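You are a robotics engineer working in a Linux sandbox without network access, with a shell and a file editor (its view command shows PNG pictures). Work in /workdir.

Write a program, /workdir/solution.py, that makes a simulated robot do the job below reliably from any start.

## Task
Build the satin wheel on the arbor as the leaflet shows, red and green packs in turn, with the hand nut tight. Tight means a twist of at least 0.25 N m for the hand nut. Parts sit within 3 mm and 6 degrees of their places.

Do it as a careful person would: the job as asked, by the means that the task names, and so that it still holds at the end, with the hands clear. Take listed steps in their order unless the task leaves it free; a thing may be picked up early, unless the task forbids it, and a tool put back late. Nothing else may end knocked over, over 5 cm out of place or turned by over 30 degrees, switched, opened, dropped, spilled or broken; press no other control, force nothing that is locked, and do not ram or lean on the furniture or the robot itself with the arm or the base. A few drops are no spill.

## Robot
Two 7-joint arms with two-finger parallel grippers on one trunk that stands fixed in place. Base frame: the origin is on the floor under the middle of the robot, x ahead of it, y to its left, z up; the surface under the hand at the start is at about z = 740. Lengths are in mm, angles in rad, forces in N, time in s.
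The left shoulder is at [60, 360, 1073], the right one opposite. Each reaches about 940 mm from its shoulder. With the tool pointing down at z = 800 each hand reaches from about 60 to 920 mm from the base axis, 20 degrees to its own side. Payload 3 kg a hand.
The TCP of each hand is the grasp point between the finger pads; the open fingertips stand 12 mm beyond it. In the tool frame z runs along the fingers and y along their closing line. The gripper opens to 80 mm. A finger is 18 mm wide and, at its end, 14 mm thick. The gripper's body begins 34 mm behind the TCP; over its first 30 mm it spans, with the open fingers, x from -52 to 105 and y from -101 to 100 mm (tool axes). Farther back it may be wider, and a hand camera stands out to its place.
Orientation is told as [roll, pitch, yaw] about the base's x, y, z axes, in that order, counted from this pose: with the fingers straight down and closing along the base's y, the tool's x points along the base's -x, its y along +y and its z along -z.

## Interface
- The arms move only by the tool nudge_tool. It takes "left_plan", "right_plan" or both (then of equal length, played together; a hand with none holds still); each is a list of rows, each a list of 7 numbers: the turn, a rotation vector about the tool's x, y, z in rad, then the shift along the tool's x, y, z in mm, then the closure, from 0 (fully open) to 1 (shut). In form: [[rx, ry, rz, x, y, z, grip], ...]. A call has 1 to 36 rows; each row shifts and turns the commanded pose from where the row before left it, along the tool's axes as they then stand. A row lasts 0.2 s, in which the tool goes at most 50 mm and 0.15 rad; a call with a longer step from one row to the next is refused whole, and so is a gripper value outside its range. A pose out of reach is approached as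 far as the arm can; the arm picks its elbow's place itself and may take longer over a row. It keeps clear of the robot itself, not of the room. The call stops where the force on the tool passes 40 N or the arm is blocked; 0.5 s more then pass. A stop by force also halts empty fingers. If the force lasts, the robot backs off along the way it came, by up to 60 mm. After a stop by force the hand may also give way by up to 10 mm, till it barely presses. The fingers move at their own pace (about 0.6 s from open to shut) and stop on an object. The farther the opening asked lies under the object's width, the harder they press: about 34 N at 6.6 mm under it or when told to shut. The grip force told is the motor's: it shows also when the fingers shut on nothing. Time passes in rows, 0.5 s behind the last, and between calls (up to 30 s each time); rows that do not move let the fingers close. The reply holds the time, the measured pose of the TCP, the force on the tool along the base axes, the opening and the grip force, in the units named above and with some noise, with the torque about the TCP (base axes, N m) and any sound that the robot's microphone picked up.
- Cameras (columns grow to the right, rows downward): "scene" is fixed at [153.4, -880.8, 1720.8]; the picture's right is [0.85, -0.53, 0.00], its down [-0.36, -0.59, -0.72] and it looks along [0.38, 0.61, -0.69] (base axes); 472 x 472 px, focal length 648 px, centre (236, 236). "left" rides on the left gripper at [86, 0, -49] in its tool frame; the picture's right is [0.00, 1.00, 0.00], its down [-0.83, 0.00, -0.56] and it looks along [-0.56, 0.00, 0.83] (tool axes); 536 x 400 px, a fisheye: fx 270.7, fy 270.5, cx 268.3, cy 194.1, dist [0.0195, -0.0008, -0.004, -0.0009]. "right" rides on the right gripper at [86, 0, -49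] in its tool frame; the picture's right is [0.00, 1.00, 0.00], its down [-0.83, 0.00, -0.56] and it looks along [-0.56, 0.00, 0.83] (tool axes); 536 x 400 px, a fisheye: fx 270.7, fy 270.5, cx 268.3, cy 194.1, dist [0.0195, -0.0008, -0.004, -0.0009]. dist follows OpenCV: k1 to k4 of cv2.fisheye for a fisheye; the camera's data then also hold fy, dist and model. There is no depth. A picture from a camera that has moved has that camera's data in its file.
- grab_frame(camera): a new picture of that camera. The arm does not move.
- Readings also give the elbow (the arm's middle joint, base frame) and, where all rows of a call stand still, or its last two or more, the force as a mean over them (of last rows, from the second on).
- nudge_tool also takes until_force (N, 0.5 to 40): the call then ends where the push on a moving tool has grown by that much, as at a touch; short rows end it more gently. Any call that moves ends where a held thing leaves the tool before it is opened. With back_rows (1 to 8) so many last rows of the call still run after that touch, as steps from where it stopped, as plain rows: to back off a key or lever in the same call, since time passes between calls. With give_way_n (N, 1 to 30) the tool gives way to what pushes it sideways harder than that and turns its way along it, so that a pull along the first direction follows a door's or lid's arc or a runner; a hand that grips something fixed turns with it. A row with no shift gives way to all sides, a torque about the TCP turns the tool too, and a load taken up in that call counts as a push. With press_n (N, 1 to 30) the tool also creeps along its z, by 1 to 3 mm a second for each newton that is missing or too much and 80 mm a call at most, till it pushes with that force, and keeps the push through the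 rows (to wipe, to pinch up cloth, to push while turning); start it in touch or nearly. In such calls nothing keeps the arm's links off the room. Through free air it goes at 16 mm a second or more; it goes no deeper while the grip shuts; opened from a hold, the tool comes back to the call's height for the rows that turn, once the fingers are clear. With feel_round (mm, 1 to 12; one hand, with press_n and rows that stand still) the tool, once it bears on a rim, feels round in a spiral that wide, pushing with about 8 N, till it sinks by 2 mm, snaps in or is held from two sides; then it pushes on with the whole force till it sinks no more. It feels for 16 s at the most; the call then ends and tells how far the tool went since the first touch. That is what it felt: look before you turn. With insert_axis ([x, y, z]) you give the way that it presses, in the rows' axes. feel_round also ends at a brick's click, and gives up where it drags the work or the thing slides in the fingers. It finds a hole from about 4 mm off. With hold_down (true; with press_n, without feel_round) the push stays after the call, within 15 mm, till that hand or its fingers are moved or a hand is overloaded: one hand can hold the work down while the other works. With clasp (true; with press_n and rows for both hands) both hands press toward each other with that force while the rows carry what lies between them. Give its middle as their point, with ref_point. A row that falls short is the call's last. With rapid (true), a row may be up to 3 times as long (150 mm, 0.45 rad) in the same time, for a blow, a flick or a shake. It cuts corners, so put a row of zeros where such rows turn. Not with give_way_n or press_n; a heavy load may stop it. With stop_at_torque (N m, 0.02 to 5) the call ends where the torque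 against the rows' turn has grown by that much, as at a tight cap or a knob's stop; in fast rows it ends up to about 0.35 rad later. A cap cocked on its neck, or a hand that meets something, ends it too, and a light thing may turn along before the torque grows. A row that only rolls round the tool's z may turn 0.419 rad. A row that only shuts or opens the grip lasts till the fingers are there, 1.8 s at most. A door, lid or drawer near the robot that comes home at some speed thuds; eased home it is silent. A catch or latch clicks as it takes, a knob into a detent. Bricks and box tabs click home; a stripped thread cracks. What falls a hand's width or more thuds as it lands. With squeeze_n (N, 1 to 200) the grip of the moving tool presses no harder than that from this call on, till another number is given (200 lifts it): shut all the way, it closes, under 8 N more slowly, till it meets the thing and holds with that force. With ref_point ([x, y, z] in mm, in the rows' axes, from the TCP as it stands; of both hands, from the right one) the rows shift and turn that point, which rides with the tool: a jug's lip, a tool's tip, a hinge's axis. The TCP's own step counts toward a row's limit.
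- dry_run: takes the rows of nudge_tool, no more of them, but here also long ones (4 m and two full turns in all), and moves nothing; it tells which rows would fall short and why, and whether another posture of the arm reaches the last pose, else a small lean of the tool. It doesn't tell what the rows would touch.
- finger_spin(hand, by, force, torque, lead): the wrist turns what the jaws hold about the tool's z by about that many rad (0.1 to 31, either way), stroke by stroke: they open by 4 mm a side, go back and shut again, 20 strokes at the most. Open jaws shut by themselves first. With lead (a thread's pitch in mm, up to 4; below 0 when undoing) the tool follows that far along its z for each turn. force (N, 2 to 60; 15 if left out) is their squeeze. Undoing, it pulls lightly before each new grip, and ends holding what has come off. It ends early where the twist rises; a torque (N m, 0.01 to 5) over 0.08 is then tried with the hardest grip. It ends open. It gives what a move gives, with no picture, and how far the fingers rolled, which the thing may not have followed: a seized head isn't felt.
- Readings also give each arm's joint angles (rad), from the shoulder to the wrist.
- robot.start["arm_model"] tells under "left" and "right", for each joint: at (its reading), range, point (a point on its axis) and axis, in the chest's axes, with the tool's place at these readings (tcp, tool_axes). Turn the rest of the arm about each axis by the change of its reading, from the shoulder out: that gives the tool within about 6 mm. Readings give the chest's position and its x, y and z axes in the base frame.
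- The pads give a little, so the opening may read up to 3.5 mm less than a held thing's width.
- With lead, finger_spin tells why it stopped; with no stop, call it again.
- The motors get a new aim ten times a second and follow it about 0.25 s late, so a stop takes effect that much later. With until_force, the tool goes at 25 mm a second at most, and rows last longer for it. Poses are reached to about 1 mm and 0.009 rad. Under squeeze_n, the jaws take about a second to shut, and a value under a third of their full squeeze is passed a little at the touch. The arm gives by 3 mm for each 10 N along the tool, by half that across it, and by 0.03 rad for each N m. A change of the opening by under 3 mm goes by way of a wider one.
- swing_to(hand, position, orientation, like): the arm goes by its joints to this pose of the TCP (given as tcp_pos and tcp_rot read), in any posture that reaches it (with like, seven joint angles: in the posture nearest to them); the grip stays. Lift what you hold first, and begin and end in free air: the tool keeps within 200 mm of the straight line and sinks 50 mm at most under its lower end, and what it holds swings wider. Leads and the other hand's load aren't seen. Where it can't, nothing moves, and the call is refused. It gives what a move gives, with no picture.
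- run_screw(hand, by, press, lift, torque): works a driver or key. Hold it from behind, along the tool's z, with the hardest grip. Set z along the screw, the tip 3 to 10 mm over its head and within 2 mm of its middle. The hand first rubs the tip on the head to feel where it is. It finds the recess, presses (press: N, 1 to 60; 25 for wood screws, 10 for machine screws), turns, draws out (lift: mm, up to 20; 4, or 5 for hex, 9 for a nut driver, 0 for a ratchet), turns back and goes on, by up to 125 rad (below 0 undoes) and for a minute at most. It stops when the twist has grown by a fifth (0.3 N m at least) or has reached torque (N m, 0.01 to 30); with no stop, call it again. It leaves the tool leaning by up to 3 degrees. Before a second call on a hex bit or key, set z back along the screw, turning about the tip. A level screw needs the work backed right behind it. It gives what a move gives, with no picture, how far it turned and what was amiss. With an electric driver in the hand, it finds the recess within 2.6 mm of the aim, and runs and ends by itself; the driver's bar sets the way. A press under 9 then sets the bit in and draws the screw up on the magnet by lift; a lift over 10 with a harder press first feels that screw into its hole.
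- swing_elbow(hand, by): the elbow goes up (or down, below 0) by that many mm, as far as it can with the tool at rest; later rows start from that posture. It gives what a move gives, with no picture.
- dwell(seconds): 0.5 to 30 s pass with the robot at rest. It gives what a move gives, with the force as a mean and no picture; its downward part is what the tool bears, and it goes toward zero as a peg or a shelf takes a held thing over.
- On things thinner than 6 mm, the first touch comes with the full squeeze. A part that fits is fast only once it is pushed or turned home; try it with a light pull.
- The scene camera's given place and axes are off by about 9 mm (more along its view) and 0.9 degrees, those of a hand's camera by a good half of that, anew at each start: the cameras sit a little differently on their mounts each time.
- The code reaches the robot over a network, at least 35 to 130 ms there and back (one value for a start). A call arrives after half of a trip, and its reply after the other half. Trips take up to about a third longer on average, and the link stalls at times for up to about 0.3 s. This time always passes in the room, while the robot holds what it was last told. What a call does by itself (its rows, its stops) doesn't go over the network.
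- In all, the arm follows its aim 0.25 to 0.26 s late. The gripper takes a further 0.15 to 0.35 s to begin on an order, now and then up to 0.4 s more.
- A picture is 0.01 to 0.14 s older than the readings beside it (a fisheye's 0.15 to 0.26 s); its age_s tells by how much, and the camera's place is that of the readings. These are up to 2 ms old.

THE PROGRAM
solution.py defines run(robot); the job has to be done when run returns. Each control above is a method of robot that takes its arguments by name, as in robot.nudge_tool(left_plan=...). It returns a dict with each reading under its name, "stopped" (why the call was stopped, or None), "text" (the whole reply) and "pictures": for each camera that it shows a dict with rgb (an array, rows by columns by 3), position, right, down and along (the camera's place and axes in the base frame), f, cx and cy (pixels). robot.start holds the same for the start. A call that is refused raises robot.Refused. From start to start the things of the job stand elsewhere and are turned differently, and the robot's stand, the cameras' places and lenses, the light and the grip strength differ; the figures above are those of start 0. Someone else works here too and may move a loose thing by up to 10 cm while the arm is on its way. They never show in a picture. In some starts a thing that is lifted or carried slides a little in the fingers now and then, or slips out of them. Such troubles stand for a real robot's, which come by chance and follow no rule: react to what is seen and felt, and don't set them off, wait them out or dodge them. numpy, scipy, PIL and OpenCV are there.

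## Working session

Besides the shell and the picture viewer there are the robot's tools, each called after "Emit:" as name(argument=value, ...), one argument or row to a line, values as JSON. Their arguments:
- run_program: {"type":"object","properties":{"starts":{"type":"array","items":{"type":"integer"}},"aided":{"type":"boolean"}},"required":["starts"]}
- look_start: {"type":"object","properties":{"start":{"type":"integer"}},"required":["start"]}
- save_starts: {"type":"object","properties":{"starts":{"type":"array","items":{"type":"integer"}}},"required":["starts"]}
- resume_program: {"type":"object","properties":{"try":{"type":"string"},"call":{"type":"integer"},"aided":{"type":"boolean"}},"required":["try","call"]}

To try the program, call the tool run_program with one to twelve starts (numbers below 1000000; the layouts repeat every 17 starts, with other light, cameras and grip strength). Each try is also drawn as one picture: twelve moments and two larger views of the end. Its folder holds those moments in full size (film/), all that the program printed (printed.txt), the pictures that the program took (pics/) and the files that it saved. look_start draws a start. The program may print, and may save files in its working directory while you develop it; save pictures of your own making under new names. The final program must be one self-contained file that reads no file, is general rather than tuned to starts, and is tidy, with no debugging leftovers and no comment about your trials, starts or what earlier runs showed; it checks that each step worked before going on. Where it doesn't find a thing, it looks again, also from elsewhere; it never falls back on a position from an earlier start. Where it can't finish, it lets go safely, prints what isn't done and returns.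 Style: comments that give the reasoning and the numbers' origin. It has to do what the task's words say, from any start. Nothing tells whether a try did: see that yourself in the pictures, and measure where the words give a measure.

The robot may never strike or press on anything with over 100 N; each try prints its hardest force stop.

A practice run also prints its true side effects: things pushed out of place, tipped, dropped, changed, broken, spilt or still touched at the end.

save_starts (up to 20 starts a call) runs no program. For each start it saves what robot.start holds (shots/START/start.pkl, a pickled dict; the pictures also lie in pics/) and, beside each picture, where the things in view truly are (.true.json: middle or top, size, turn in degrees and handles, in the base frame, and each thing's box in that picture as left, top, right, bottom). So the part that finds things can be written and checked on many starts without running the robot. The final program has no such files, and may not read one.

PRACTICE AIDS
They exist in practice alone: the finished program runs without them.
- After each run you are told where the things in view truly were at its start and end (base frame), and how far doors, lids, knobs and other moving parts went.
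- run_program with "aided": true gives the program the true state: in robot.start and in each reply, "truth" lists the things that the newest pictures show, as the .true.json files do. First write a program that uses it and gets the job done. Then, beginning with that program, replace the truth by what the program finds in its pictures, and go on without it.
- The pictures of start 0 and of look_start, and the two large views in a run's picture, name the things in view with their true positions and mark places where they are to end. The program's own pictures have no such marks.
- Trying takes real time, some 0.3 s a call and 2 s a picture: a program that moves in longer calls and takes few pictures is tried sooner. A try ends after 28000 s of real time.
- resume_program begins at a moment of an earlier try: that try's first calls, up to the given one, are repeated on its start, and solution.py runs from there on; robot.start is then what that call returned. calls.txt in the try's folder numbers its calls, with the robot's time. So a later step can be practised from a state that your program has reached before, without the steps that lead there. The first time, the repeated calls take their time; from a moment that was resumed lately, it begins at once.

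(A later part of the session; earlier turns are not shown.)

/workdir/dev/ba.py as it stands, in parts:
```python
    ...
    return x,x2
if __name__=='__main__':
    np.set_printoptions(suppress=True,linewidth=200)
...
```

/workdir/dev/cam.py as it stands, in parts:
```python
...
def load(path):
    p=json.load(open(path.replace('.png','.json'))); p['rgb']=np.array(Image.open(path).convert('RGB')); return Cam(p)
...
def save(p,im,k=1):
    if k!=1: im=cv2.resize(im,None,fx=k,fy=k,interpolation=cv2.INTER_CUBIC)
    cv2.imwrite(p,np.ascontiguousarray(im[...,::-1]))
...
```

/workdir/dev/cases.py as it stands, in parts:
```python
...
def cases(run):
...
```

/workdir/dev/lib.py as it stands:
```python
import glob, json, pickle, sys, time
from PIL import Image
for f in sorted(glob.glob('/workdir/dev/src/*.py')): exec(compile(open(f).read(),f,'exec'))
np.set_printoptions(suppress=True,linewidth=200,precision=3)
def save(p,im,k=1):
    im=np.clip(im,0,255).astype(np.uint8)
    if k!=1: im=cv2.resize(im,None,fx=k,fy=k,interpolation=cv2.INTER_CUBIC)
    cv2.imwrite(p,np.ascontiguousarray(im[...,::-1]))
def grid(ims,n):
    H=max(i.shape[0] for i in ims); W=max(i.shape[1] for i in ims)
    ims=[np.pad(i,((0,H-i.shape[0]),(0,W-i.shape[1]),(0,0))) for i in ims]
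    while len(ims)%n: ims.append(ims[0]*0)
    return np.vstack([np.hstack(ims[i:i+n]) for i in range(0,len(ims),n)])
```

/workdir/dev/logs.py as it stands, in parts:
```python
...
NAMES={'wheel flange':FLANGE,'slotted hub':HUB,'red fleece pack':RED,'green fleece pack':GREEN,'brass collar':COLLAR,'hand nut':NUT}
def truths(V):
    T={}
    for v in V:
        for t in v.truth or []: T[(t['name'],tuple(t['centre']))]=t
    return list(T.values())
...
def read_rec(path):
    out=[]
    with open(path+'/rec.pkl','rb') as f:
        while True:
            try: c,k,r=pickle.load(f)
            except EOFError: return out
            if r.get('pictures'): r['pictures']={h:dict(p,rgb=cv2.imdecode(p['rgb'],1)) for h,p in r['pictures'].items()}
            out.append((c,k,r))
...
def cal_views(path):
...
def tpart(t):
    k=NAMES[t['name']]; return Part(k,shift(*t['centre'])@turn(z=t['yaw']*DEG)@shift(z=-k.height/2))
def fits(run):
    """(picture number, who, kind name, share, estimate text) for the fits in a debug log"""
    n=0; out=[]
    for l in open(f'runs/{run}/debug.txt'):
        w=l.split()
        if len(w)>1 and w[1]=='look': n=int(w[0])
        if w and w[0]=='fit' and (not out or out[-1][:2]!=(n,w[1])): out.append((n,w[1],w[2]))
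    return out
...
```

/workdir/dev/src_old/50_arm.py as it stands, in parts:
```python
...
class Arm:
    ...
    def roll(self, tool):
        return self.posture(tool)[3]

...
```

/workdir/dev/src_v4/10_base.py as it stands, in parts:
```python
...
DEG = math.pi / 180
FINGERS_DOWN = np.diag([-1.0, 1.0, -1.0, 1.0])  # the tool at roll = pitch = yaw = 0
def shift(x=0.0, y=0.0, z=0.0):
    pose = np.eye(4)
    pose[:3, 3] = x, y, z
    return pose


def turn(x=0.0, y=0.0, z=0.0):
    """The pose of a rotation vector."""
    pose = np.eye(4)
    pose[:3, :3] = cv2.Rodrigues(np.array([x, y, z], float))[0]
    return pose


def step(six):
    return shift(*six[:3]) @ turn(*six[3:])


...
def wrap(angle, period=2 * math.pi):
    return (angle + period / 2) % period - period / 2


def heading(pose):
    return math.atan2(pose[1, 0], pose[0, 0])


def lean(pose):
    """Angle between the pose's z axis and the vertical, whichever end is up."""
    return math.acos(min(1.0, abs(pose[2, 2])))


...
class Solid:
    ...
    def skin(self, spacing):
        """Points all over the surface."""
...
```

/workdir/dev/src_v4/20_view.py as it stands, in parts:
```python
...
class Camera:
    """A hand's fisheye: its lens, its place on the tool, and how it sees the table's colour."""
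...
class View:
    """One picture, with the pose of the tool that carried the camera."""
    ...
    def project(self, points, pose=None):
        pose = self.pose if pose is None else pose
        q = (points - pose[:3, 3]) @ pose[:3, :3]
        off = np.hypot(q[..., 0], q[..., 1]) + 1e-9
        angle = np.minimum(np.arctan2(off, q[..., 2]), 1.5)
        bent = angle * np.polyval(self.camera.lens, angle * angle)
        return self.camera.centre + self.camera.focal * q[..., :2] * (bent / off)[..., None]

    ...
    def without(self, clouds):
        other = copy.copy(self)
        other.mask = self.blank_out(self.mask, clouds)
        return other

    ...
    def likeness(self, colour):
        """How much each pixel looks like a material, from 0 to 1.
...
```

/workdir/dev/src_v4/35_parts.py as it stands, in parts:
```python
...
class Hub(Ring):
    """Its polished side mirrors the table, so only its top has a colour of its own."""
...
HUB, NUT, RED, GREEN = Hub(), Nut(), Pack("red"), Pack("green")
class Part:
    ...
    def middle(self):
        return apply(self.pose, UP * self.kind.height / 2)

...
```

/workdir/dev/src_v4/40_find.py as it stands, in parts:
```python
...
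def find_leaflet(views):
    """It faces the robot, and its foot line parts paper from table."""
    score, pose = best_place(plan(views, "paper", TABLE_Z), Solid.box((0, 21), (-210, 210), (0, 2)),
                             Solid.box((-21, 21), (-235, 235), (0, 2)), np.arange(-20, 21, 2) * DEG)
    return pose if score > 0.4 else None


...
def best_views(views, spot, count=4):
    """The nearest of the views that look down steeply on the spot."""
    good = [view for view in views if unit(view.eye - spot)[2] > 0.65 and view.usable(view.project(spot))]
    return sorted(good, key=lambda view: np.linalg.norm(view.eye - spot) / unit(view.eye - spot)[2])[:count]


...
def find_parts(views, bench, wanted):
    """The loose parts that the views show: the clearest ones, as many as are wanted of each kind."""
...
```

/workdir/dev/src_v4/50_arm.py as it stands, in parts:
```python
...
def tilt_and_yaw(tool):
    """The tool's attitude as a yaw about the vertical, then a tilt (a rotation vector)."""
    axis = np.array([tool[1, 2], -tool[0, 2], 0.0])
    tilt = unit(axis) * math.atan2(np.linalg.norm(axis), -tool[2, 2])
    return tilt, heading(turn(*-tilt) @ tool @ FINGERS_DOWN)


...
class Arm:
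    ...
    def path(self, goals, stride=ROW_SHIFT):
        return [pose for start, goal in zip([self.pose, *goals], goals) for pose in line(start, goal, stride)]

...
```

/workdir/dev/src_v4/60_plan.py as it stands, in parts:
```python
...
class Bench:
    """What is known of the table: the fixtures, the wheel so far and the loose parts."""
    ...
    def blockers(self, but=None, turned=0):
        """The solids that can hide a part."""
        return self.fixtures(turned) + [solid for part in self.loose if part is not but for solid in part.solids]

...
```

```bash
cd /workdir && cat > dev/t41.py <<'E'
exec(open('/workdir/dev/logs.py').read())
ims=[]
for run,name,pos in (('019_start38','slotted hub',(606,368,777)),('019_start34','wheel flange',(687,45,838))):
    V,arms,arbor,_=cal_views('runs/'+run); V=V[-19:]; pos=np.array(pos,float)
    print([t for t in truths(V) if t['name']==name and np.linalg.norm(pos-t['centre'])<5][-1])
    for v in best_views(V,pos,5):
        c=v.project(pos); x0,y0=int(np.clip(c[0]-60,0,416)),int(np.clip(c[1]-60,0,280)); 
        ims.append(cv2.resize(v.rgb[y0:y0+120,x0:x0+120]*1.3,None,fx=3,fy=3,interpolation=cv2.INTER_CUBIC))
    while len(ims)%5: ims.append(ims[0]*0)
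    if 'hub' in name:
        for v in best_views(V,pos,5):
            c=v.project(pos); x0,y0=int(np.clip(c[0]-60,0,416)),int(np.clip(c[1]-60,0,280)); 
            ims.append(cv2.resize(np.dstack([v.likeness(c)[y0:y0+120,x0:x0+120]*255 for c in('grey','black','grey')]),None,fx=3,fy=3))
        while len(ims)%5: ims.append(ims[0]*0)
save('/tmp/c.png',grid(ims,5))
E
python3 dev/t41.py; grep -E "DROP hub" -A2 runs/019_start{38,46,34,35,36}/debug.txt | grep -E "nudge" | cut -c1-110; grep -h -E "PLAN hub" runs/019_start{38,46,34,35,36}/debug.txt | cut -c1-100
```

```text
{'name': 'slotted hub', 'centre': [606.0, 368.0, 777.0], 'size': [58.0, 58.0, 40.0], 'yaw': -168.0, 'tilt': 90, 'foot_top_z': [737.0, 817.0]}
{'name': 'wheel flange', 'centre': [687.0, 45.0, 838.0], 'size': [58.0, 58.0, 10.0], 'yaw': 108.0, 'tilt': 2, 'foot_top_z': [831.0, 845.0]}
runs/019_start38/debug.txt-319 nudge l 521.9 12 [623.7, 208.5, 919.7] [0.0, -0.002, -1.237] F [-0.7, 0.5, -0.2
runs/019_start38/debug.txt-390 nudge l 646.3 16 [671.4, 132.7, 924.1] [-0.002, 0.002, -1.569] F [0.1, 0.4, 0.4
runs/019_start46/debug.txt-333 nudge r 505.0 13 [671.6, 32.7, 923.6] [0.007, 0.002, 1.052] F [0.2, 0.2, -0.3] 
runs/019_start46/debug.txt-408 nudge r 622.2 11 [670.6, 29.3, 923.7] [0.004, -0.004, 0.789] F [1.1, -1.0, -0.1
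runs/019_start34/debug.txt-192 nudge r 286.4 9 [694.6, -83.1, 936.7] [0.002, -0.007, 0.417] F [0.4, 0.5, 0.0] 
runs/019_start35/debug.txt-193 nudge l 287.5 11 [770.4, 29.8, 924.7] [-0.003, 0.0, -1.564] F [0.0, -0.5, -0.3]
runs/019_start35/debug.txt-263 nudge l 392.1 7 [808.2, 129.4, 889.6] [-0.002, 0.003, -2.018] F [0.9, 0.1, -0.9
runs/019_start36/debug.txt-220 nudge r 337.0 8 [664.2, 33.4, 921.9] [0.002, 0.002, 0.477] F [0.2, -0.4, 0.2] w
runs/019_start36/debug.txt-296 nudge r 454.0 7 [665.0, 32.6, 919.7] [-0.005, -0.004, 0.476] F [0.5, -1.2, -0.6
PLAN hub [482. 456. 760.] left mount [670. 130. 795.] slot None w 58 74 tilt 0 0
PLAN hub [560. 277. 760.] left mount [670. 130. 795.] slot None w 58 74 tilt 0 0
PLAN hub [427.  62. 760.] right mount [670.  30. 795.] slot None w 58 74 tilt 0 0
PLAN hub [538.  46. 760.] right mount [670.  30. 795.] slot None w 58 74 tilt 0 0
PLAN hub [ 741. -213.  760.] right mount [670. -20. 795.] slot None w 58 74 tilt 0 0
PLAN hub [ 664. -226.  768.] right mount [670. -20. 795.] slot None w 58 74 tilt 18 0
PLAN hub [806. 157. 760.] left mount [770.  30. 795.] slot None w 58 74 tilt 0 0
PLAN hub [846. 232. 760.] left mount [770.  30. 795.] slot None w 58 74 tilt 0 0
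PLAN hub [844. 232. 760.] left mount [770.  30. 795.] slot None w 58 74 tilt 0 0
PLAN hub [627.  64. 760.] right mount [720. -20. 795.] slot None w 58 74 tilt 0 0
PLAN hub [629.  63. 760.] right mount [720. -20. 795.] slot None w 58 74 tilt 0 0
PLAN hub [629.  63. 760.] right mount [720. -20. 795.] slot None w 58 74 tilt 0 0
```

View /tmp/c.png

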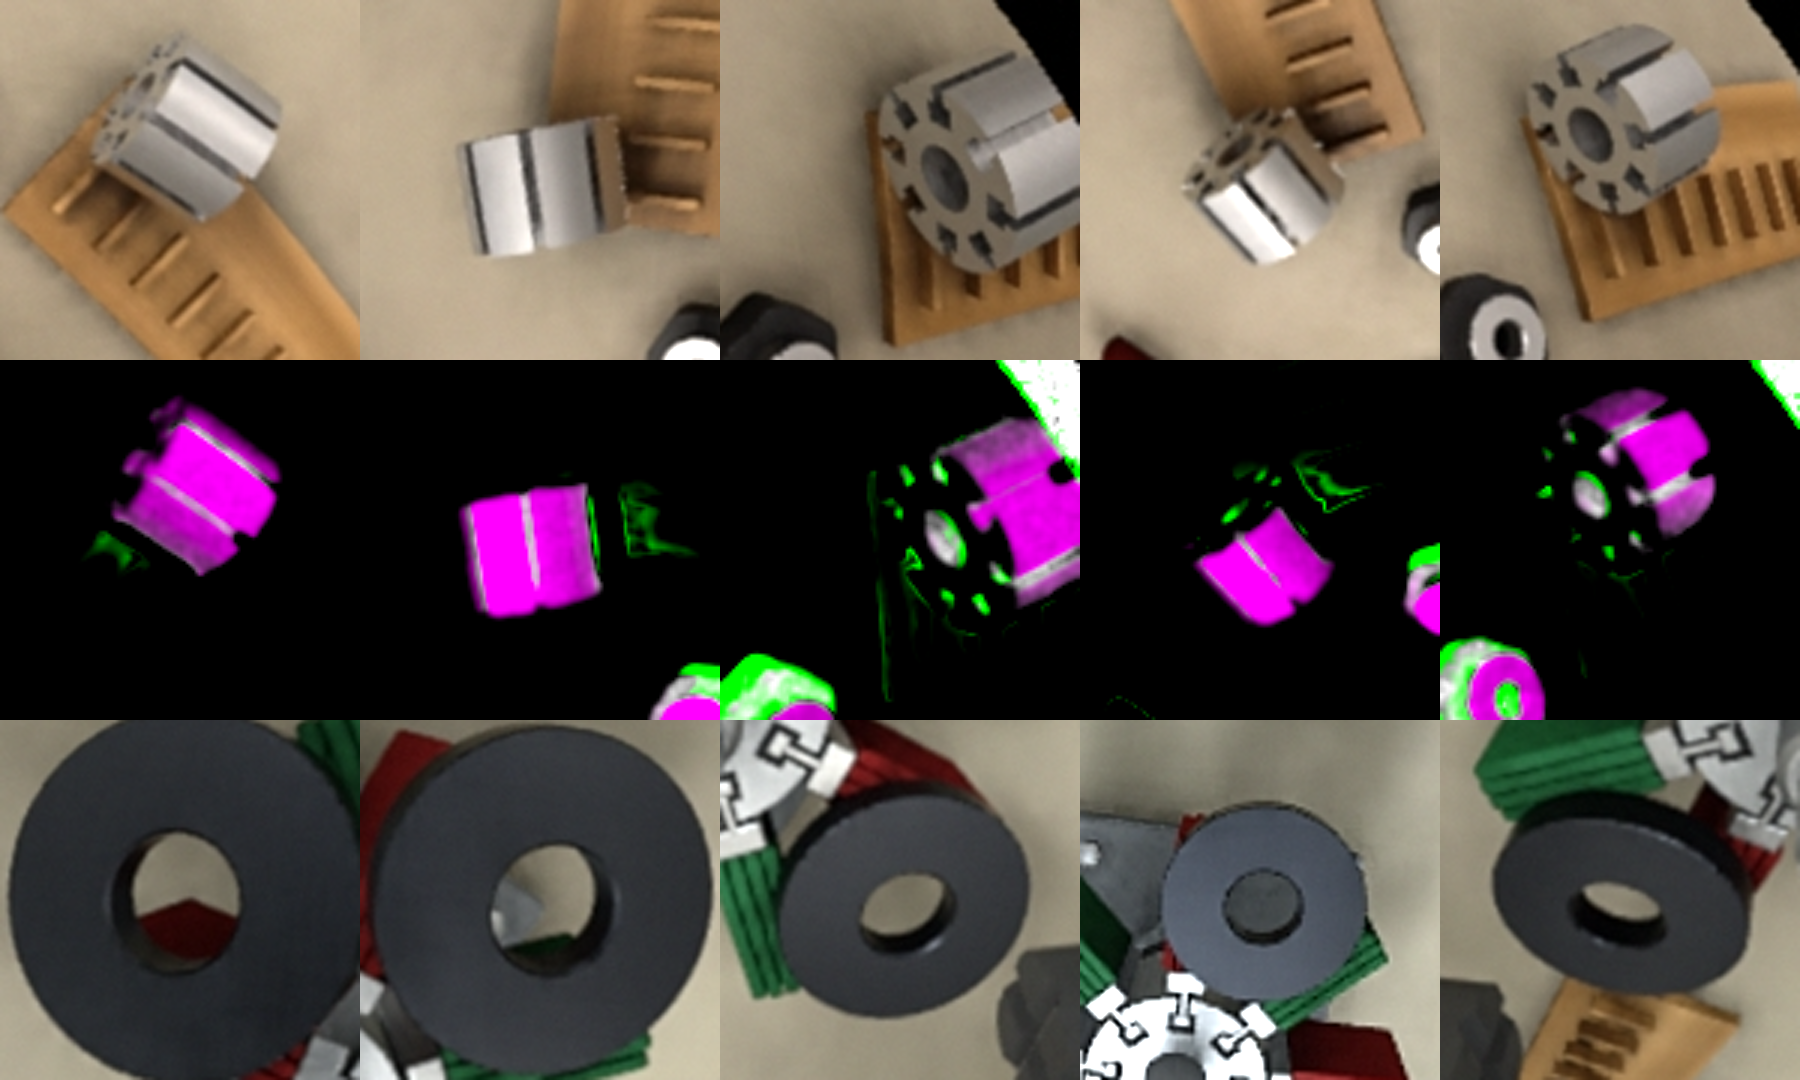

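```bash
cd /workdir && python3 - <<'E'
exec(open('/workdir/dev/logs.py').read())
for run,ns in (('019_start36',(755,764)),('019_start39',(327,)),('019_start35',(641,))):
    L=read_rec('runs/'+run)
    for n in ns:
        r=L[n][2]; print(run,n,{k:r[k] for k in r if any(s in k for s in('elbow','tcp_pos','joint'))})
    if '39' in run or '35' in run:
        n=ns[0]+1; k=L[n][1]; P=shift(*r['right_tcp_pos']); P[:3,:3]=Rotation.from_euler('xyz',r['right_tcp_rot']).as_matrix(); P=P@FINGERS_DOWN
        for row in k['right_plan']:
            P=P@step(np.roll(row[:6],3)); t,y=tilt_and_yaw(P); print('   ',P[:3,3].round(),(t/DEG).round(),round(y/DEG))
E
cat dev/tail_test.py | head -30
```

```text
019_start36 755 {'left_tcp_pos': [448.6, -209.2, 782.2], 'left_joint angles': [0.265, 1.433, 1.257, 1.499, -1.801, 1.606, -0.829], 'left_elbow': [346.0, 200.1, 1091.7], 'right_tcp_pos': [462.1, -521.6, 1049.6], 'right_joint angles': [-1.929, -1.321, 1.161, 2.363, 1.101, 1.667, -1.23], 'right_elbow': [231.2, -106.6, 1183.2], "left joints allow a turn about the tool's z of": [2.793, -2.967]}
019_start36 764 {'left_tcp_pos': [448.0, -211.1, 847.8], 'left_joint angles': [0.236, 1.372, 1.349, 1.534, -1.763, 1.691, -0.853], 'left_elbow': [345.4, 207.4, 1118.1], 'right_tcp_pos': [462.1, -521.6, 1049.6], 'right_joint angles': [-1.929, -1.321, 1.161, 2.363, 1.101, 1.667, -1.23], 'right_elbow': [231.2, -106.6, 1183.2], "left joints allow a turn about the tool's z of": [0.175, -2.967]}
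019_start39 327 {'left_tcp_pos': [461.2, 519.6, 1050.5], 'left_joint angles': [-1.827, -1.127, 1.168, 2.384, 0.981, 1.504, -1.148], 'left_elbow': [200.1, 115.8, 1239.3], 'right_tcp_pos': [574.5, 24.8, 801.2], 'right_joint angles': [-1.798, -0.805, 2.48, 1.953, 1.016, 0.412, -0.468], 'right_elbow': [171.7, -104.4, 1245.2], "right joints allow a turn about the tool's z of": [0.524, -3.491]}
    [574.  25. 822.] [  8. -14.   0.] 26
    [552.  51. 822.] [  6. -12.   0.] 21
    [530.  77. 822.] [ 5. -9.  0.] 17
    [507. 102. 822.] [ 4. -7.  0.] 13
    [485. 128. 821.] [ 3. -5.  0.] 9
    [463. 154. 821.] [ 1. -2.  0.] 4
    [440. 180. 820.] [-0.  0.  0.] 0
    [440. 180. 785.] [-0.  0.  0.] 0
    [440. 180. 755.] [-0.  0.  0.] 0
019_start35 641 {'left_tcp_pos': [459.2, 520.2, 1047.8], 'left_joint angles': [-1.965, -1.429, 1.143, 2.372, 1.164, 1.752, -1.262], 'left_elbow': [248.0, 101.9, 1152.4], 'right_tcp_pos': [882.2, -183.1, 812.9], 'right_joint angles': [-2.604, -1.393, 2.3, 0.791, 1.154, 1.005, -0.88], 'right_elbow': [364.9, -250.0, 1074.3], "right joints allow a turn about the tool's z of": [2.967, -2.793]}
    [ 882. -183.  834.] [ 12. -14.   0.] 40
    [ 847. -167.  834.] [ 11. -14.   0.] 39
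    [ 812. -152.  834.] [ 11. -14.   0.] 39
    [ 776. -136.  834.] [ 11. -14.   0.] 38
    [ 741. -121.  834.] [ 11. -14.   0.] 37
    [ 705. -105.  834.] [ 11. -15.   0.] 36
    [670. -89. 834.] [ 10. -15.   0.] 35
    [635. -74. 834.] [ 10. -15.   0.] 34
    [599. -58. 834.] [ 10. -15.   0.] 33
    [564. -42. 834.] [ 10. -15.   0.] 33
    [529. -27. 834.] [  9. -15.   0.] 32
    [493. -11. 834.] [  9. -16.   0.] 31
    [458.   5. 834.] [  9. -16.   0.] 30
    [458.   5. 799.] [  9. -16.   0.] 30
    [458.   5. 769.] [  9. -16.   0.] 30

import pickle
LOG=[]; TXT=open('debug.txt','w')
def dbg(*a): print(*a,file=TXT,flush=True)
_call=Link.call
def call(self,control,**k):
    r=_call(self,control,**k); self.n=getattr(self,'n',0)+1
    h=k.get('hand') or ('left' if 'left_plan' in k else 'right')
    dbg(self.n,control,h,r['clock'],r[h+'_tcp_pos'],r[h+'_tcp_rot'],'F',r[h+'_wrist_force'],'M',r[h+'_moment'],'w',r[h+'_grip_width'],r[h+'_gripper_force'],r['stopped'],{a:b for a,b in k.items() if 'plan' not in a},'|',[l for l in r['text'].split('\n') if not l.startswith(('left_','right_','chest','clock'))])
    return r
Link.call=call
TRUTH=[]
def merge(truth):
    for t in truth or []:
        same=[u for u in TRUTH if u['name']==t['name'] and np.linalg.norm(np.subtract(u['centre'],t['centre']))<25]
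        for u in same: TRUTH.remove(u)
        TRUTH.append(t)
def snap(arm,tag):
    r=arm.link.robot.grab_frame(camera=arm.name); p=r['pictures'][arm.name]; arm.link.n=getattr(arm.link,'n',0)+1
    LOG.append(dict(tag=tag,hand=arm.name,pic=p,tool=arm.pose,opening=arm.opening,truth=r.get('truth'),q=arm.reading('joint angles'),n=arm.link.n))
    arm.truth=r.get('truth')
    dbg(arm.link.n,'snap',tag,[(t['name'][:7],t['centre'],t['yaw'],t['tilt']) for t in r.get('truth') or [] if t['centre'][2]>775])
    return View(p,arm.camera,arm.pose,arm.opening)
def tpose(t): return shift(t['centre'][0],t['centre'][1],t['foot_top_z'][0])@turn(z=t['yaw']*DEG)
def tsolid(t): return Solid.box(*[(-s/2,s/2) for s in t['size'][:2]],(0,t['size'][2])).at(tpose(t))
SKIN=np.vstack([s.skin(12) for s in BODY])
def room(tool,opening,solids):
    P=apply(tool,np.vstack([SKIN]+[s.skin(6) for s in finger_solids(opening)])); P=P[P[:,2]<900]
    return min(s.distance(P).min() for s in solids)
park=lambda a: tool_at(460,a.side*520,1050,0)
```

```bash
cd /workdir && cat > dev/t42.py <<'E'
import pickle,sys,numpy as np
def recs(p):
    with open(p,'rb') as f:
        while True:
            try: yield pickle.load(f)
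            except EOFError: return
for run in sys.argv[1:]:
    out={'left':[],'right':[]}; was={}; work={'left':[],'right':[]}
    for c,k,r in recs(f'/workdir/runs/{run}/rec.pkl'):
        if 'left_elbow' not in r: continue
        for h,s in(('left',1),('right',-1)):
            p=r[h+'_tcp_pos']; e=r[h+'_elbow']; rest=abs(p[1])>500 and p[2]>1030
            if rest and not was.get(h): out[h].append(f'{s*e[1]:.0f}/{e[2]:.0f}')
            if not rest: work[h].append((s*e[1],e[2]))
            was[h]=rest
    for h in out: print(run,h[0],*out[h][:12],'| work y',np.percentile(np.array(work[h])[:,0],[0,10,50,90,100]).round(),'z',np.percentile(np.array(work[h])[:,1],[0,10,50]).round())
E
python3 dev/t42.py 018_start17 018_start24 018_start28 019_start36 019_start39
```

```text
018_start17 l 351/1399 274/1389 207/1358 179/1335 | work y [ 48.  94. 125. 333. 431.] z [1050. 1161. 1202.]
018_start17 r 381/1399 488/1367 203/1356 232/1372 173/1331 | work y [ 63. 112. 140. 277. 410.] z [1118. 1151. 1215.]
018_start24 l 336/1398 520/1349 214/1362 158/1318 127/1262 133/1276 | work y [ 35.  81. 174. 396. 490.] z [1059. 1138. 1223.]
018_start24 r 400/1395 249/1374 198/1349 192/1342 231/1373 185/1343 160/1315 | work y [ 72.  88. 116. 261. 396.] z [1086. 1132. 1205.]
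018_start28 l 354/1403 491/1367 250/1381 254/1379 336/1397 288/1393 493/1364 | work y [ 51. 168. 269. 389. 483.] z [1102. 1154. 1231.]
018_start28 r 376/1399 486/1368 242/1378 526/1347 518/1348 546/1331 538/1338 171/1327 | work y [ 46. 111. 328. 435. 552.] z [1092. 1153. 1224.]
019_start36 l 346/1399 504/1359 491/1366 314/1396 246/1378 209/1358 190/1343 155/1307 127/1261 288/1390 211/1360 | work y [ 77. 112. 224. 353. 480.] z [1022. 1112. 1233.]
019_start36 r 372/1398 486/1369 235/1372 145/1298 172/1329 131/1268 113/1231 135/1287 162/1319 126/1257 139/1287 108/1181 | work y [ 39.  58. 105. 211. 416.] z [1065. 1103. 1159.]
019_start39 l 341/1399 489/1366 193/1345 148/1301 120/1246 108/1198 115/1237 | work y [ 50.  85. 158. 337. 416.] z [1113. 1135. 1222.]
019_start39 r 378/1396 486/1365 260/1382 239/1374 186/1343 496/1365 498/1360 | work y [ 56.  88. 277. 372. 501.] z [1118. 1155. 1220.]
```

```bash
cd /workdir && mkdir -p /workdir/dev/cases && cat > dev/mkcases.py <<'E'
exec(open('/workdir/dev/logs.py').read())
import os
for run in sys.argv[1:]:
    V,arms,arbor,_=cal_views('runs/'+run); looks=[]; groups=[]
    leaflet=find_leaflet(V[:26])
    for l in open(f'runs/{run}/debug.txt'):
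        w=l.split()
        if len(w)>1 and w[1]=='look': looks.append(int(w[0]))
        if l.startswith('SETBACK'): looks=[]
        if l.startswith('STOCK'): groups.append(looks[-19:] if groups else [0]+looks); looks=[]
    for i,g in enumerate(groups):
        vs=[v for v in V if v.n in g]; T=[]
        for v in vs[::-1]:
            for t in v.truth or []:
                if not any(u['name']==t['name'] and np.linalg.norm(np.subtract(u['centre'],t['centre']))<6 for u in T): T.append(t)
        pickle.dump(dict(views=[(cv2.imencode('.png',v.rgb.astype(np.uint8))[1],v.hand,v.tool,v.opening) for v in vs],cams={h:a.camera.__dict__ for h,a in arms.items()},arbor=arbor,leaflet=leaflet,truth=T),open(f'dev/cases/{run}_{i}.pkl','wb'))
    print(run,len(groups),flush=True)
E
cat > dev/case.py <<'E'
exec(open('/workdir/dev/logs.py').read())
def load_case(name):
    d=pickle.load(open(f'/workdir/dev/cases/{name}.pkl','rb')); cams={}
    for h,c in d['cams'].items(): cams[h]=Camera.__new__(Camera); cams[h].__dict__.update(c)
    views=[View(dict(rgb=cv2.imdecode(p,1)),cams[h],tool,o) for p,h,tool,o in d['views']]
    b=Bench(); b.arbor,b.leaflet=d['arbor'],d['leaflet']; b.racks=[shift(*t['centre'][:2],740)@turn(z=t['yaw']*DEG) for t in d['truth'] if 'rack' in t['name']]
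    T=[t for t in d['truth'] if t['name'] in NAMES]; r=lambda t:np.linalg.norm(np.subtract(t['centre'][:2],b.arbor[:2,3]))
    rings=sorted([t for t in T if r(t)<2.5 and t['tilt']<3],key=lambda t:t['centre'][2]); b.rings=[tpart(t) for t in rings]; b.hub=next((p for p in b.rings if p.kind is HUB),None)
    packs=[t for t in T if 'pack' in t['name'] and abs(r(t)-48)<2.5 and abs(t['centre'][2]-814.5)<2 and t['tilt']<5]
    for t in packs: b.packs[round((t['yaw']*DEG-heading(b.hub.pose))/Hub.period)%8]=NAMES[t['name']]
    loose=[t for t in T if t not in rings and t not in packs and t['centre'][2]>700]
    return views,b,loose
def judge(parts,T):
    out=[]; used=set()
    for t in T:
        k=NAMES[t['name']]; c=[p for p in parts if p.kind is k]; p=min(c,key=lambda p:np.linalg.norm(p.middle-t['centre'])) if c else None
        what=f"{k.name[:5]}{np.array(t['centre'],int).tolist()} tilt {t['tilt']}"
        if p is None or np.linalg.norm(p.middle-t['centre'])>25: out.append('MISSING '+what); continue
        used.add(id(p)); e=p.middle-t['centre']; dt=lean(p.pose)/DEG-min(t['tilt'],180-t['tilt']); dy=wrap(heading(p.pose)/DEG-t['yaw'],k.period/DEG) if k.period and t['tilt']<5 else 0
        if abs(e).max()>2.5 or abs(dt)>6 or abs(dy)>6: out.append(f'OFF {what} {e.round(1)} dt {dt:.0f} dy {dy:.0f}')
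    return out+[f'EXTRA {p.kind.name[:5]}{p.middle.round()}' for p in parts if id(p) not in used]
def run_case(name):
    views,b,T=load_case(name); t0=time.process_time(); parts=find_parts(views,b,[NAMES[t['name']] for t in T])
    return name,time.process_time()-t0,judge(parts,T)
if __name__=='__main__':
    import multiprocessing,os
    cv2.setNumThreads(1)
    names=sorted({os.path.basename(f)[:-4] for a in sys.argv[1:] for f in glob.glob(f'/workdir/dev/cases/{a}.pkl')}); times=[]
    with multiprocessing.Pool(2) as pool:
        for name,t,out in pool.imap(run_case,names):
            times.append(t)
            if out: print(name,f'{t:.0f}s',*out,sep=' | ',flush=True)
    print(len(names),'cases; seconds',np.percentile(times,[50,90,100]).round())
E
export OMP_NUM_THREADS=1 OPENBLAS_NUM_THREADS=1; nproc; (python3 dev/mkcases.py $(cd runs; ls -d 018*) 019_start34 > /tmp/a.txt 2>&1 & python3 dev/mkcases.py $(cd runs; ls -d 017* 019_start3[5689] 019_start46 013_start2 012_start1) > /tmp/b.txt 2>&1; wait); cat /tmp/a.txt /tmp/b.txt | tr '\n' ' '; du -sh dev/cases; python3 dev/case.py '*'; cat dev/cases.py
```

```text
1
018_start17 1 018_start20 2 018_start23 2 018_start24 2 018_start26 1 018_start27 1 018_start28 2 018_start33 2 019_start34 11 012_start1 3 Traceback (most recent call last):   File "/workdir/dev/mkcases.py", line 4, in <module>     V,arms,arbor,_=cal_views('runs/'+run); looks=[]; groups=[]                    ~~~~~~~~~^^^^^^^^^^^^^   File "<string>", line 68, in cal_views   File "<string>", line 59, in all_views   File "<string>", line 42, in read_rec FileNotFoundError: [Errno 2] No such file or directory: 'runs/013_start2/rec.pkl' 152M	dev/cases
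012_start1_2 | 5s | MISSING green[452, -120, 789] tilt 1
exec(open('/workdir/dev/logs.py').read())
def to_bench(d):
    b=Bench(); b.arbor,b.leaflet,b.racks=d['arbor'],d['leaflet'],d['racks']
    b.loose=[Part(KINDS[k],p) for k,p in d['loose']]; b.rings=[Part(KINDS[k],p) for k,p in d['rings']]; b.packs={k:KINDS[v] for k,v in d['packs'].items()}
    b.hub=next((r for r in b.rings if r.kind is HUB),None); return b
def cases(run):
    V,arms,P,out=cal_views('runs/'+run); res=[]
    for tag,n0,n1,d in pickle.load(open(f'runs/{run}/cases.pkl','rb')):
        W=[v for v in V if n0<v.n<=n1]; b=to_bench(d); before=truths([v for v in V if v.n<n0-1][-60:])
        T=[t for t in {(t['name'],tuple(np.round(np.divide(t['centre'],6)))):t for t in truths(W)}.values() if NAMES.get(t['name']) is KINDS[tag]]
        known=[p.middle for p in b.loose+b.rings]+[Part(k,b.slot(j)).middle for j,k in b.packs.items()]+[np.array(r[3]['centre']) for r in res if r[3]]
        T=[t for t in T if min(np.linalg.norm(m-t['centre']) for m in known)>7]
        res.append((KINDS[tag],W,b,T[0] if T else None))
    return res,list(arms.values())multiprocessing.pool.RemoteTraceback: 
"""
Traceback (most recent call last):
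  File "/workdir/dev/case.py", line 23, in run_case
    views,b,T=load_case(name); t0=time.process_time(); parts=find_parts(views,b,[NAMES[t['name']] for t in T])
              ~~~~~~~~~^^^^^^
  File "/workdir/dev/case.py", line 10, in load_case
    for t in packs: b.packs[round((t['yaw']*DEG-heading(b.hub.pose))/Hub.period)%8]=NAMES[t['name']]
                                                        ^^^^^^^^^^
AttributeError: 'NoneType' object has no attribute 'pose'
"""

The above exception was the direct cause of the following exception:

Traceback (most recent call last):
  File "/workdir/dev/case.py", line 30, in <module>
    for name,t,out in pool.imap(run_case,names):
                      ~~~~~~~~~^^^^^^^^^^^^^^^^
AttributeError: 'NoneType' object has no attribute 'pose'
```

```bash
cd /workdir && export OMP_NUM_THREADS=1 OPENBLAS_NUM_THREADS=1; ls runs/01[2-9]*/rec.pkl | cut -d/ -f2 | tr '\n' ' '; python3 - <<'E'
p='/workdir/dev/case.py'; s=open(p).read()
s=s.replace("r(t)<2.5 and t['tilt']<3]","r(t)<2.5 and not 3<t['tilt']<177]").replace("<2 and t['tilt']<5]","<2 and not 5<t['tilt']<175]")
s=s.replace("    for t in packs: b.packs[round((t['yaw']*DEG-heading(b.hub.pose))/Hub.period)%8]","""    az=lambda t:math.atan2(t['centre'][1]-b.arbor[1,3],t['centre'][0]-b.arbor[0,3])
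    if packs:
        if b.hub is None: b.hub=Part(HUB,None); b.rings.insert(1,b.hub)
        b.hub.pose=shift(*b.arbor[:2,3],795)@turn(z=az(next((t for t in packs if 'red' in t['name']))))
    for t in packs: b.packs[round((az(t)-heading(b.hub.pose))/Hub.period)%8]""")
open(p,'w').write(s)
E
cat > dev/mkcases16.py <<'E'
exec(open('/workdir/dev/logs.py').read())
for run in sys.argv[1:]:
    V,arms,arbor,_=cal_views('runs/'+run); leaflet=find_leaflet(V[:26])
    for i,(tag,n0,n1,d) in enumerate(pickle.load(open(f'runs/{run}/cases.pkl','rb'))):
        vs=[v for v in V if n0<v.n<=n1]; T=[]
        for v in vs[::-1]:
            for t in v.truth or []:
                if not any(u['name']==t['name'] and np.linalg.norm(np.subtract(u['centre'],t['centre']))<6 for u in T): T.append(t)
        pickle.dump(dict(views=[(cv2.imencode('.png',v.rgb.astype(np.uint8))[1],v.hand,v.tool,v.opening) for v in vs],cams={h:a.camera.__dict__ for h,a in arms.items()},arbor=arbor,leaflet=leaflet,truth=T),open(f'dev/cases/{run}_{i}.pkl','wb'))
E
(python3 dev/mkcases.py $(cd runs; ls 017*/rec.pkl 019_start3[89]/rec.pkl | cut -d/ -f1) > /tmp/a.txt 2>&1 & python3 dev/mkcases.py 019_start3{5,6} 019_start46 > /tmp/b.txt 2>&1; wait); python3 dev/mkcases16.py $(cd runs; ls 016*/rec.pkl | cut -d/ -f1); cat /tmp/a.txt /tmp/b.txt | tr '\n' ' '; rm dev/cases/012_start1_2.pkl; timeout 450 python3 dev/case.py '*' 2>&1 | tail -40
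```

```text
012_start1 012_start12 012_start13 012_start15 013_start12 013_start13 013_start5 016_start0 016_start6 016_start7 016_start9 017_start13 017_start14 017_start4 017_start8 018_start17 018_start20 018_start23 018_start24 018_start26 018_start27 018_start28 018_start33 019_start34 019_start35 019_start36 019_start38 019_start39 019_start46 017_start13 3 017_start14 1 017_start4 4 017_start8 3 019_start38 8 019_start39 3 019_start35 17 019_start36 7 019_start46 8 016_start0_0 | 5s | MISSING red p[789, 256, 760] tilt 0 | MISSING green[475, -254, 760] tilt 0 | MISSING green[747, -351, 760] tilt 0
016_start0_1 | 5s | MISSING red p[789, 256, 760] tilt 0 | MISSING green[475, -254, 760] tilt 0 | MISSING green[747, -351, 760] tilt 0
016_start6_0 | 3s | MISSING green[472, -185, 760] tilt 0 | MISSING green[539, -292, 760] tilt 0
016_start6_1 | 3s | MISSING green[472, -185, 760] tilt 0 | MISSING green[539, -292, 760] tilt 0
016_start6_2 | 4s | MISSING green[472, -185, 760] tilt 0 | MISSING green[539, -292, 760] tilt 0
016_start6_3 | 4s | MISSING green[472, -185, 760] tilt 0
016_start7_1 | 2s | MISSING brass[849, 176, 756] tilt 123
016_start7_2 | 3s | MISSING brass[849, 176, 756] tilt 123 | MISSING hand [687, 0, 759] tilt 38
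016_start9_0 | 4s | MISSING red p[713, 471, 760] tilt 0 | MISSING green[803, -487, 760] tilt 0 | MISSING green[573, -399, 760] tilt 0
016_start9_1 | 4s | MISSING red p[713, 471, 760] tilt 0 | MISSING green[803, -487, 760] tilt 0 | MISSING green[573, -399, 760] tilt 0
016_start9_2 | 4s | MISSING red p[713, 471, 760] tilt 0 | MISSING green[803, -487, 760] tilt 0 | MISSING green[573, -399, 760] tilt 0
016_start9_3 | 4s | MISSING red p[713, 471, 760] tilt 0 | MISSING green[803, -487, 760] tilt 0
019_start34_10 | 1s | MISSING flang[687, 45, 838] tilt 2
019_start34_8 | 2s | MISSING flang[687, 45, 838] tilt 2
019_start34_9 | 2s | MISSING flang[687, 45, 838] tilt 2
019_start35_5 | 6s | MISSING green[640, -179, 760] tilt 0
019_start36_4 | 5s | MISSING green[675, -27, 854] tilt 1
019_start38_1 | 25s | MISSING flang[613, -6, 745] tilt 0
019_start38_2 | 32s | MISSING flang[613, -6, 745] tilt 0
019_start38_5 | 17s | MISSING hub[606, 368, 777] tilt 90
019_start38_6 | 13s | MISSING hub[606, 368, 777] tilt 90
019_start38_7 | 28s | MISSING hub[606, 368, 777] tilt 90
93 cases; seconds [ 6. 12. 32.]
```

```bash
cd /workdir && export OMP_NUM_THREADS=1; sed -i "s/^    return views,b,loose/    if name.startswith('016'): loose=[t for t in loose if abs(t['centre'][1]-b.arbor[1,3])<200]\n    return views,b,loose/" dev/case.py && cat > dev/show.py <<'E'
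__name__='x'; exec(open('/workdir/dev/case.py').read())
ims=[]
for a in sys.argv[1:]:
    name,x,y,z,colour=a.split(','); pos=np.array([x,y,z],float); views,b,T=load_case(name); vs=best_views(views,pos,4)
    for v in vs:
        c=v.project(pos); h=int(min(150,270*55/np.linalg.norm(v.eye-pos))); x0,y0=int(np.clip(c[0]-h,0,536-2*h)),int(np.clip(c[1]-h,0,400-2*h))
        tall=[s.skin(20) for s in b.blockers() if s.middle[2]>748]; L=v.likeness(colour)*255
        for im in (v.rgb*1.3,np.dstack([L,L,np.maximum(L,160*(1-v.without(tall).mask))])): ims.append(cv2.resize(im[y0:y0+2*h,x0:x0+2*h],(220,220),interpolation=cv2.INTER_CUBIC))
    while len(ims)%8: ims.append(np.zeros((220,220,3)))
save('/tmp/c.png',grid(ims,8))
E
python3 dev/show.py 019_start35_5,640,-179,760,green 019_start38_1,613,-6,745,black 019_start36_4,675,-27,854,green 016_start7_2,687,0,759,black 016_start7_2,849,176,756,brass
python3 - <<'E'
__name__='x'; exec(open('/workdir/dev/case.py').read())
_id=identify
def identify(kinds,views,spot,bench):
    r=_id(kinds,views,spot,bench); print(kinds[0].name[:3],spot[:2],[(round(s,2),p.kind.name[:3],round(lean(p.pose)/DEG)) for s,p in r]) if np.linalg.norm(spot[:2]-W)<60 else print(kinds[0].name[0],end=''); return r
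for n,W in (('019_start35_5',(640,-179)),('019_start38_1',(613,-6))): print(run_case(n))
E
```

```text
gre [ 627. -181.] [(np.float64(0.36), 'gre', 58), (np.float64(0.14), 'gre', 76), (np.float64(0.17), 'gre', 72)]
gre [ 666. -214.] [(np.float64(0.78), 'gre', 89), (np.float64(0.78), 'gre', 89), (np.float64(0.79), 'gre', 89)]
ggbbra [ 627. -184.] []
fffffffffffffffff('019_start35_5', 6.341033702, ['MISSING green[640, -179, 760] tilt 0'])
rrrrggggbfla [633. -25.] [(np.float64(0.75), 'fla', 16), (np.float64(0.74), 'fla', 16), (np.float64(0.22), 'han', 11)]
fffffffhhhhhhhhhhhhhhhhhhhhhhhhhhhhhhhhhhhhhhhhhhhhhhhhhhhhhhhhhhhhhhhhhhhhhhhhhhhhhhhhhhhhhhhhhhhhhhhhhhhhhhhhhhhhhhhhhhhhhhhhhhhhhhhhhhhhhhhhhhhhhhhhhhhhhhhhhhhhhhub [627. -10.] [(np.float64(0.38), 'hub', 0), (np.float64(0.39), 'hub', 0)]
h('019_start38_1', 26.290185062, ['MISSING flang[613, -6, 745] tilt 0'])
```

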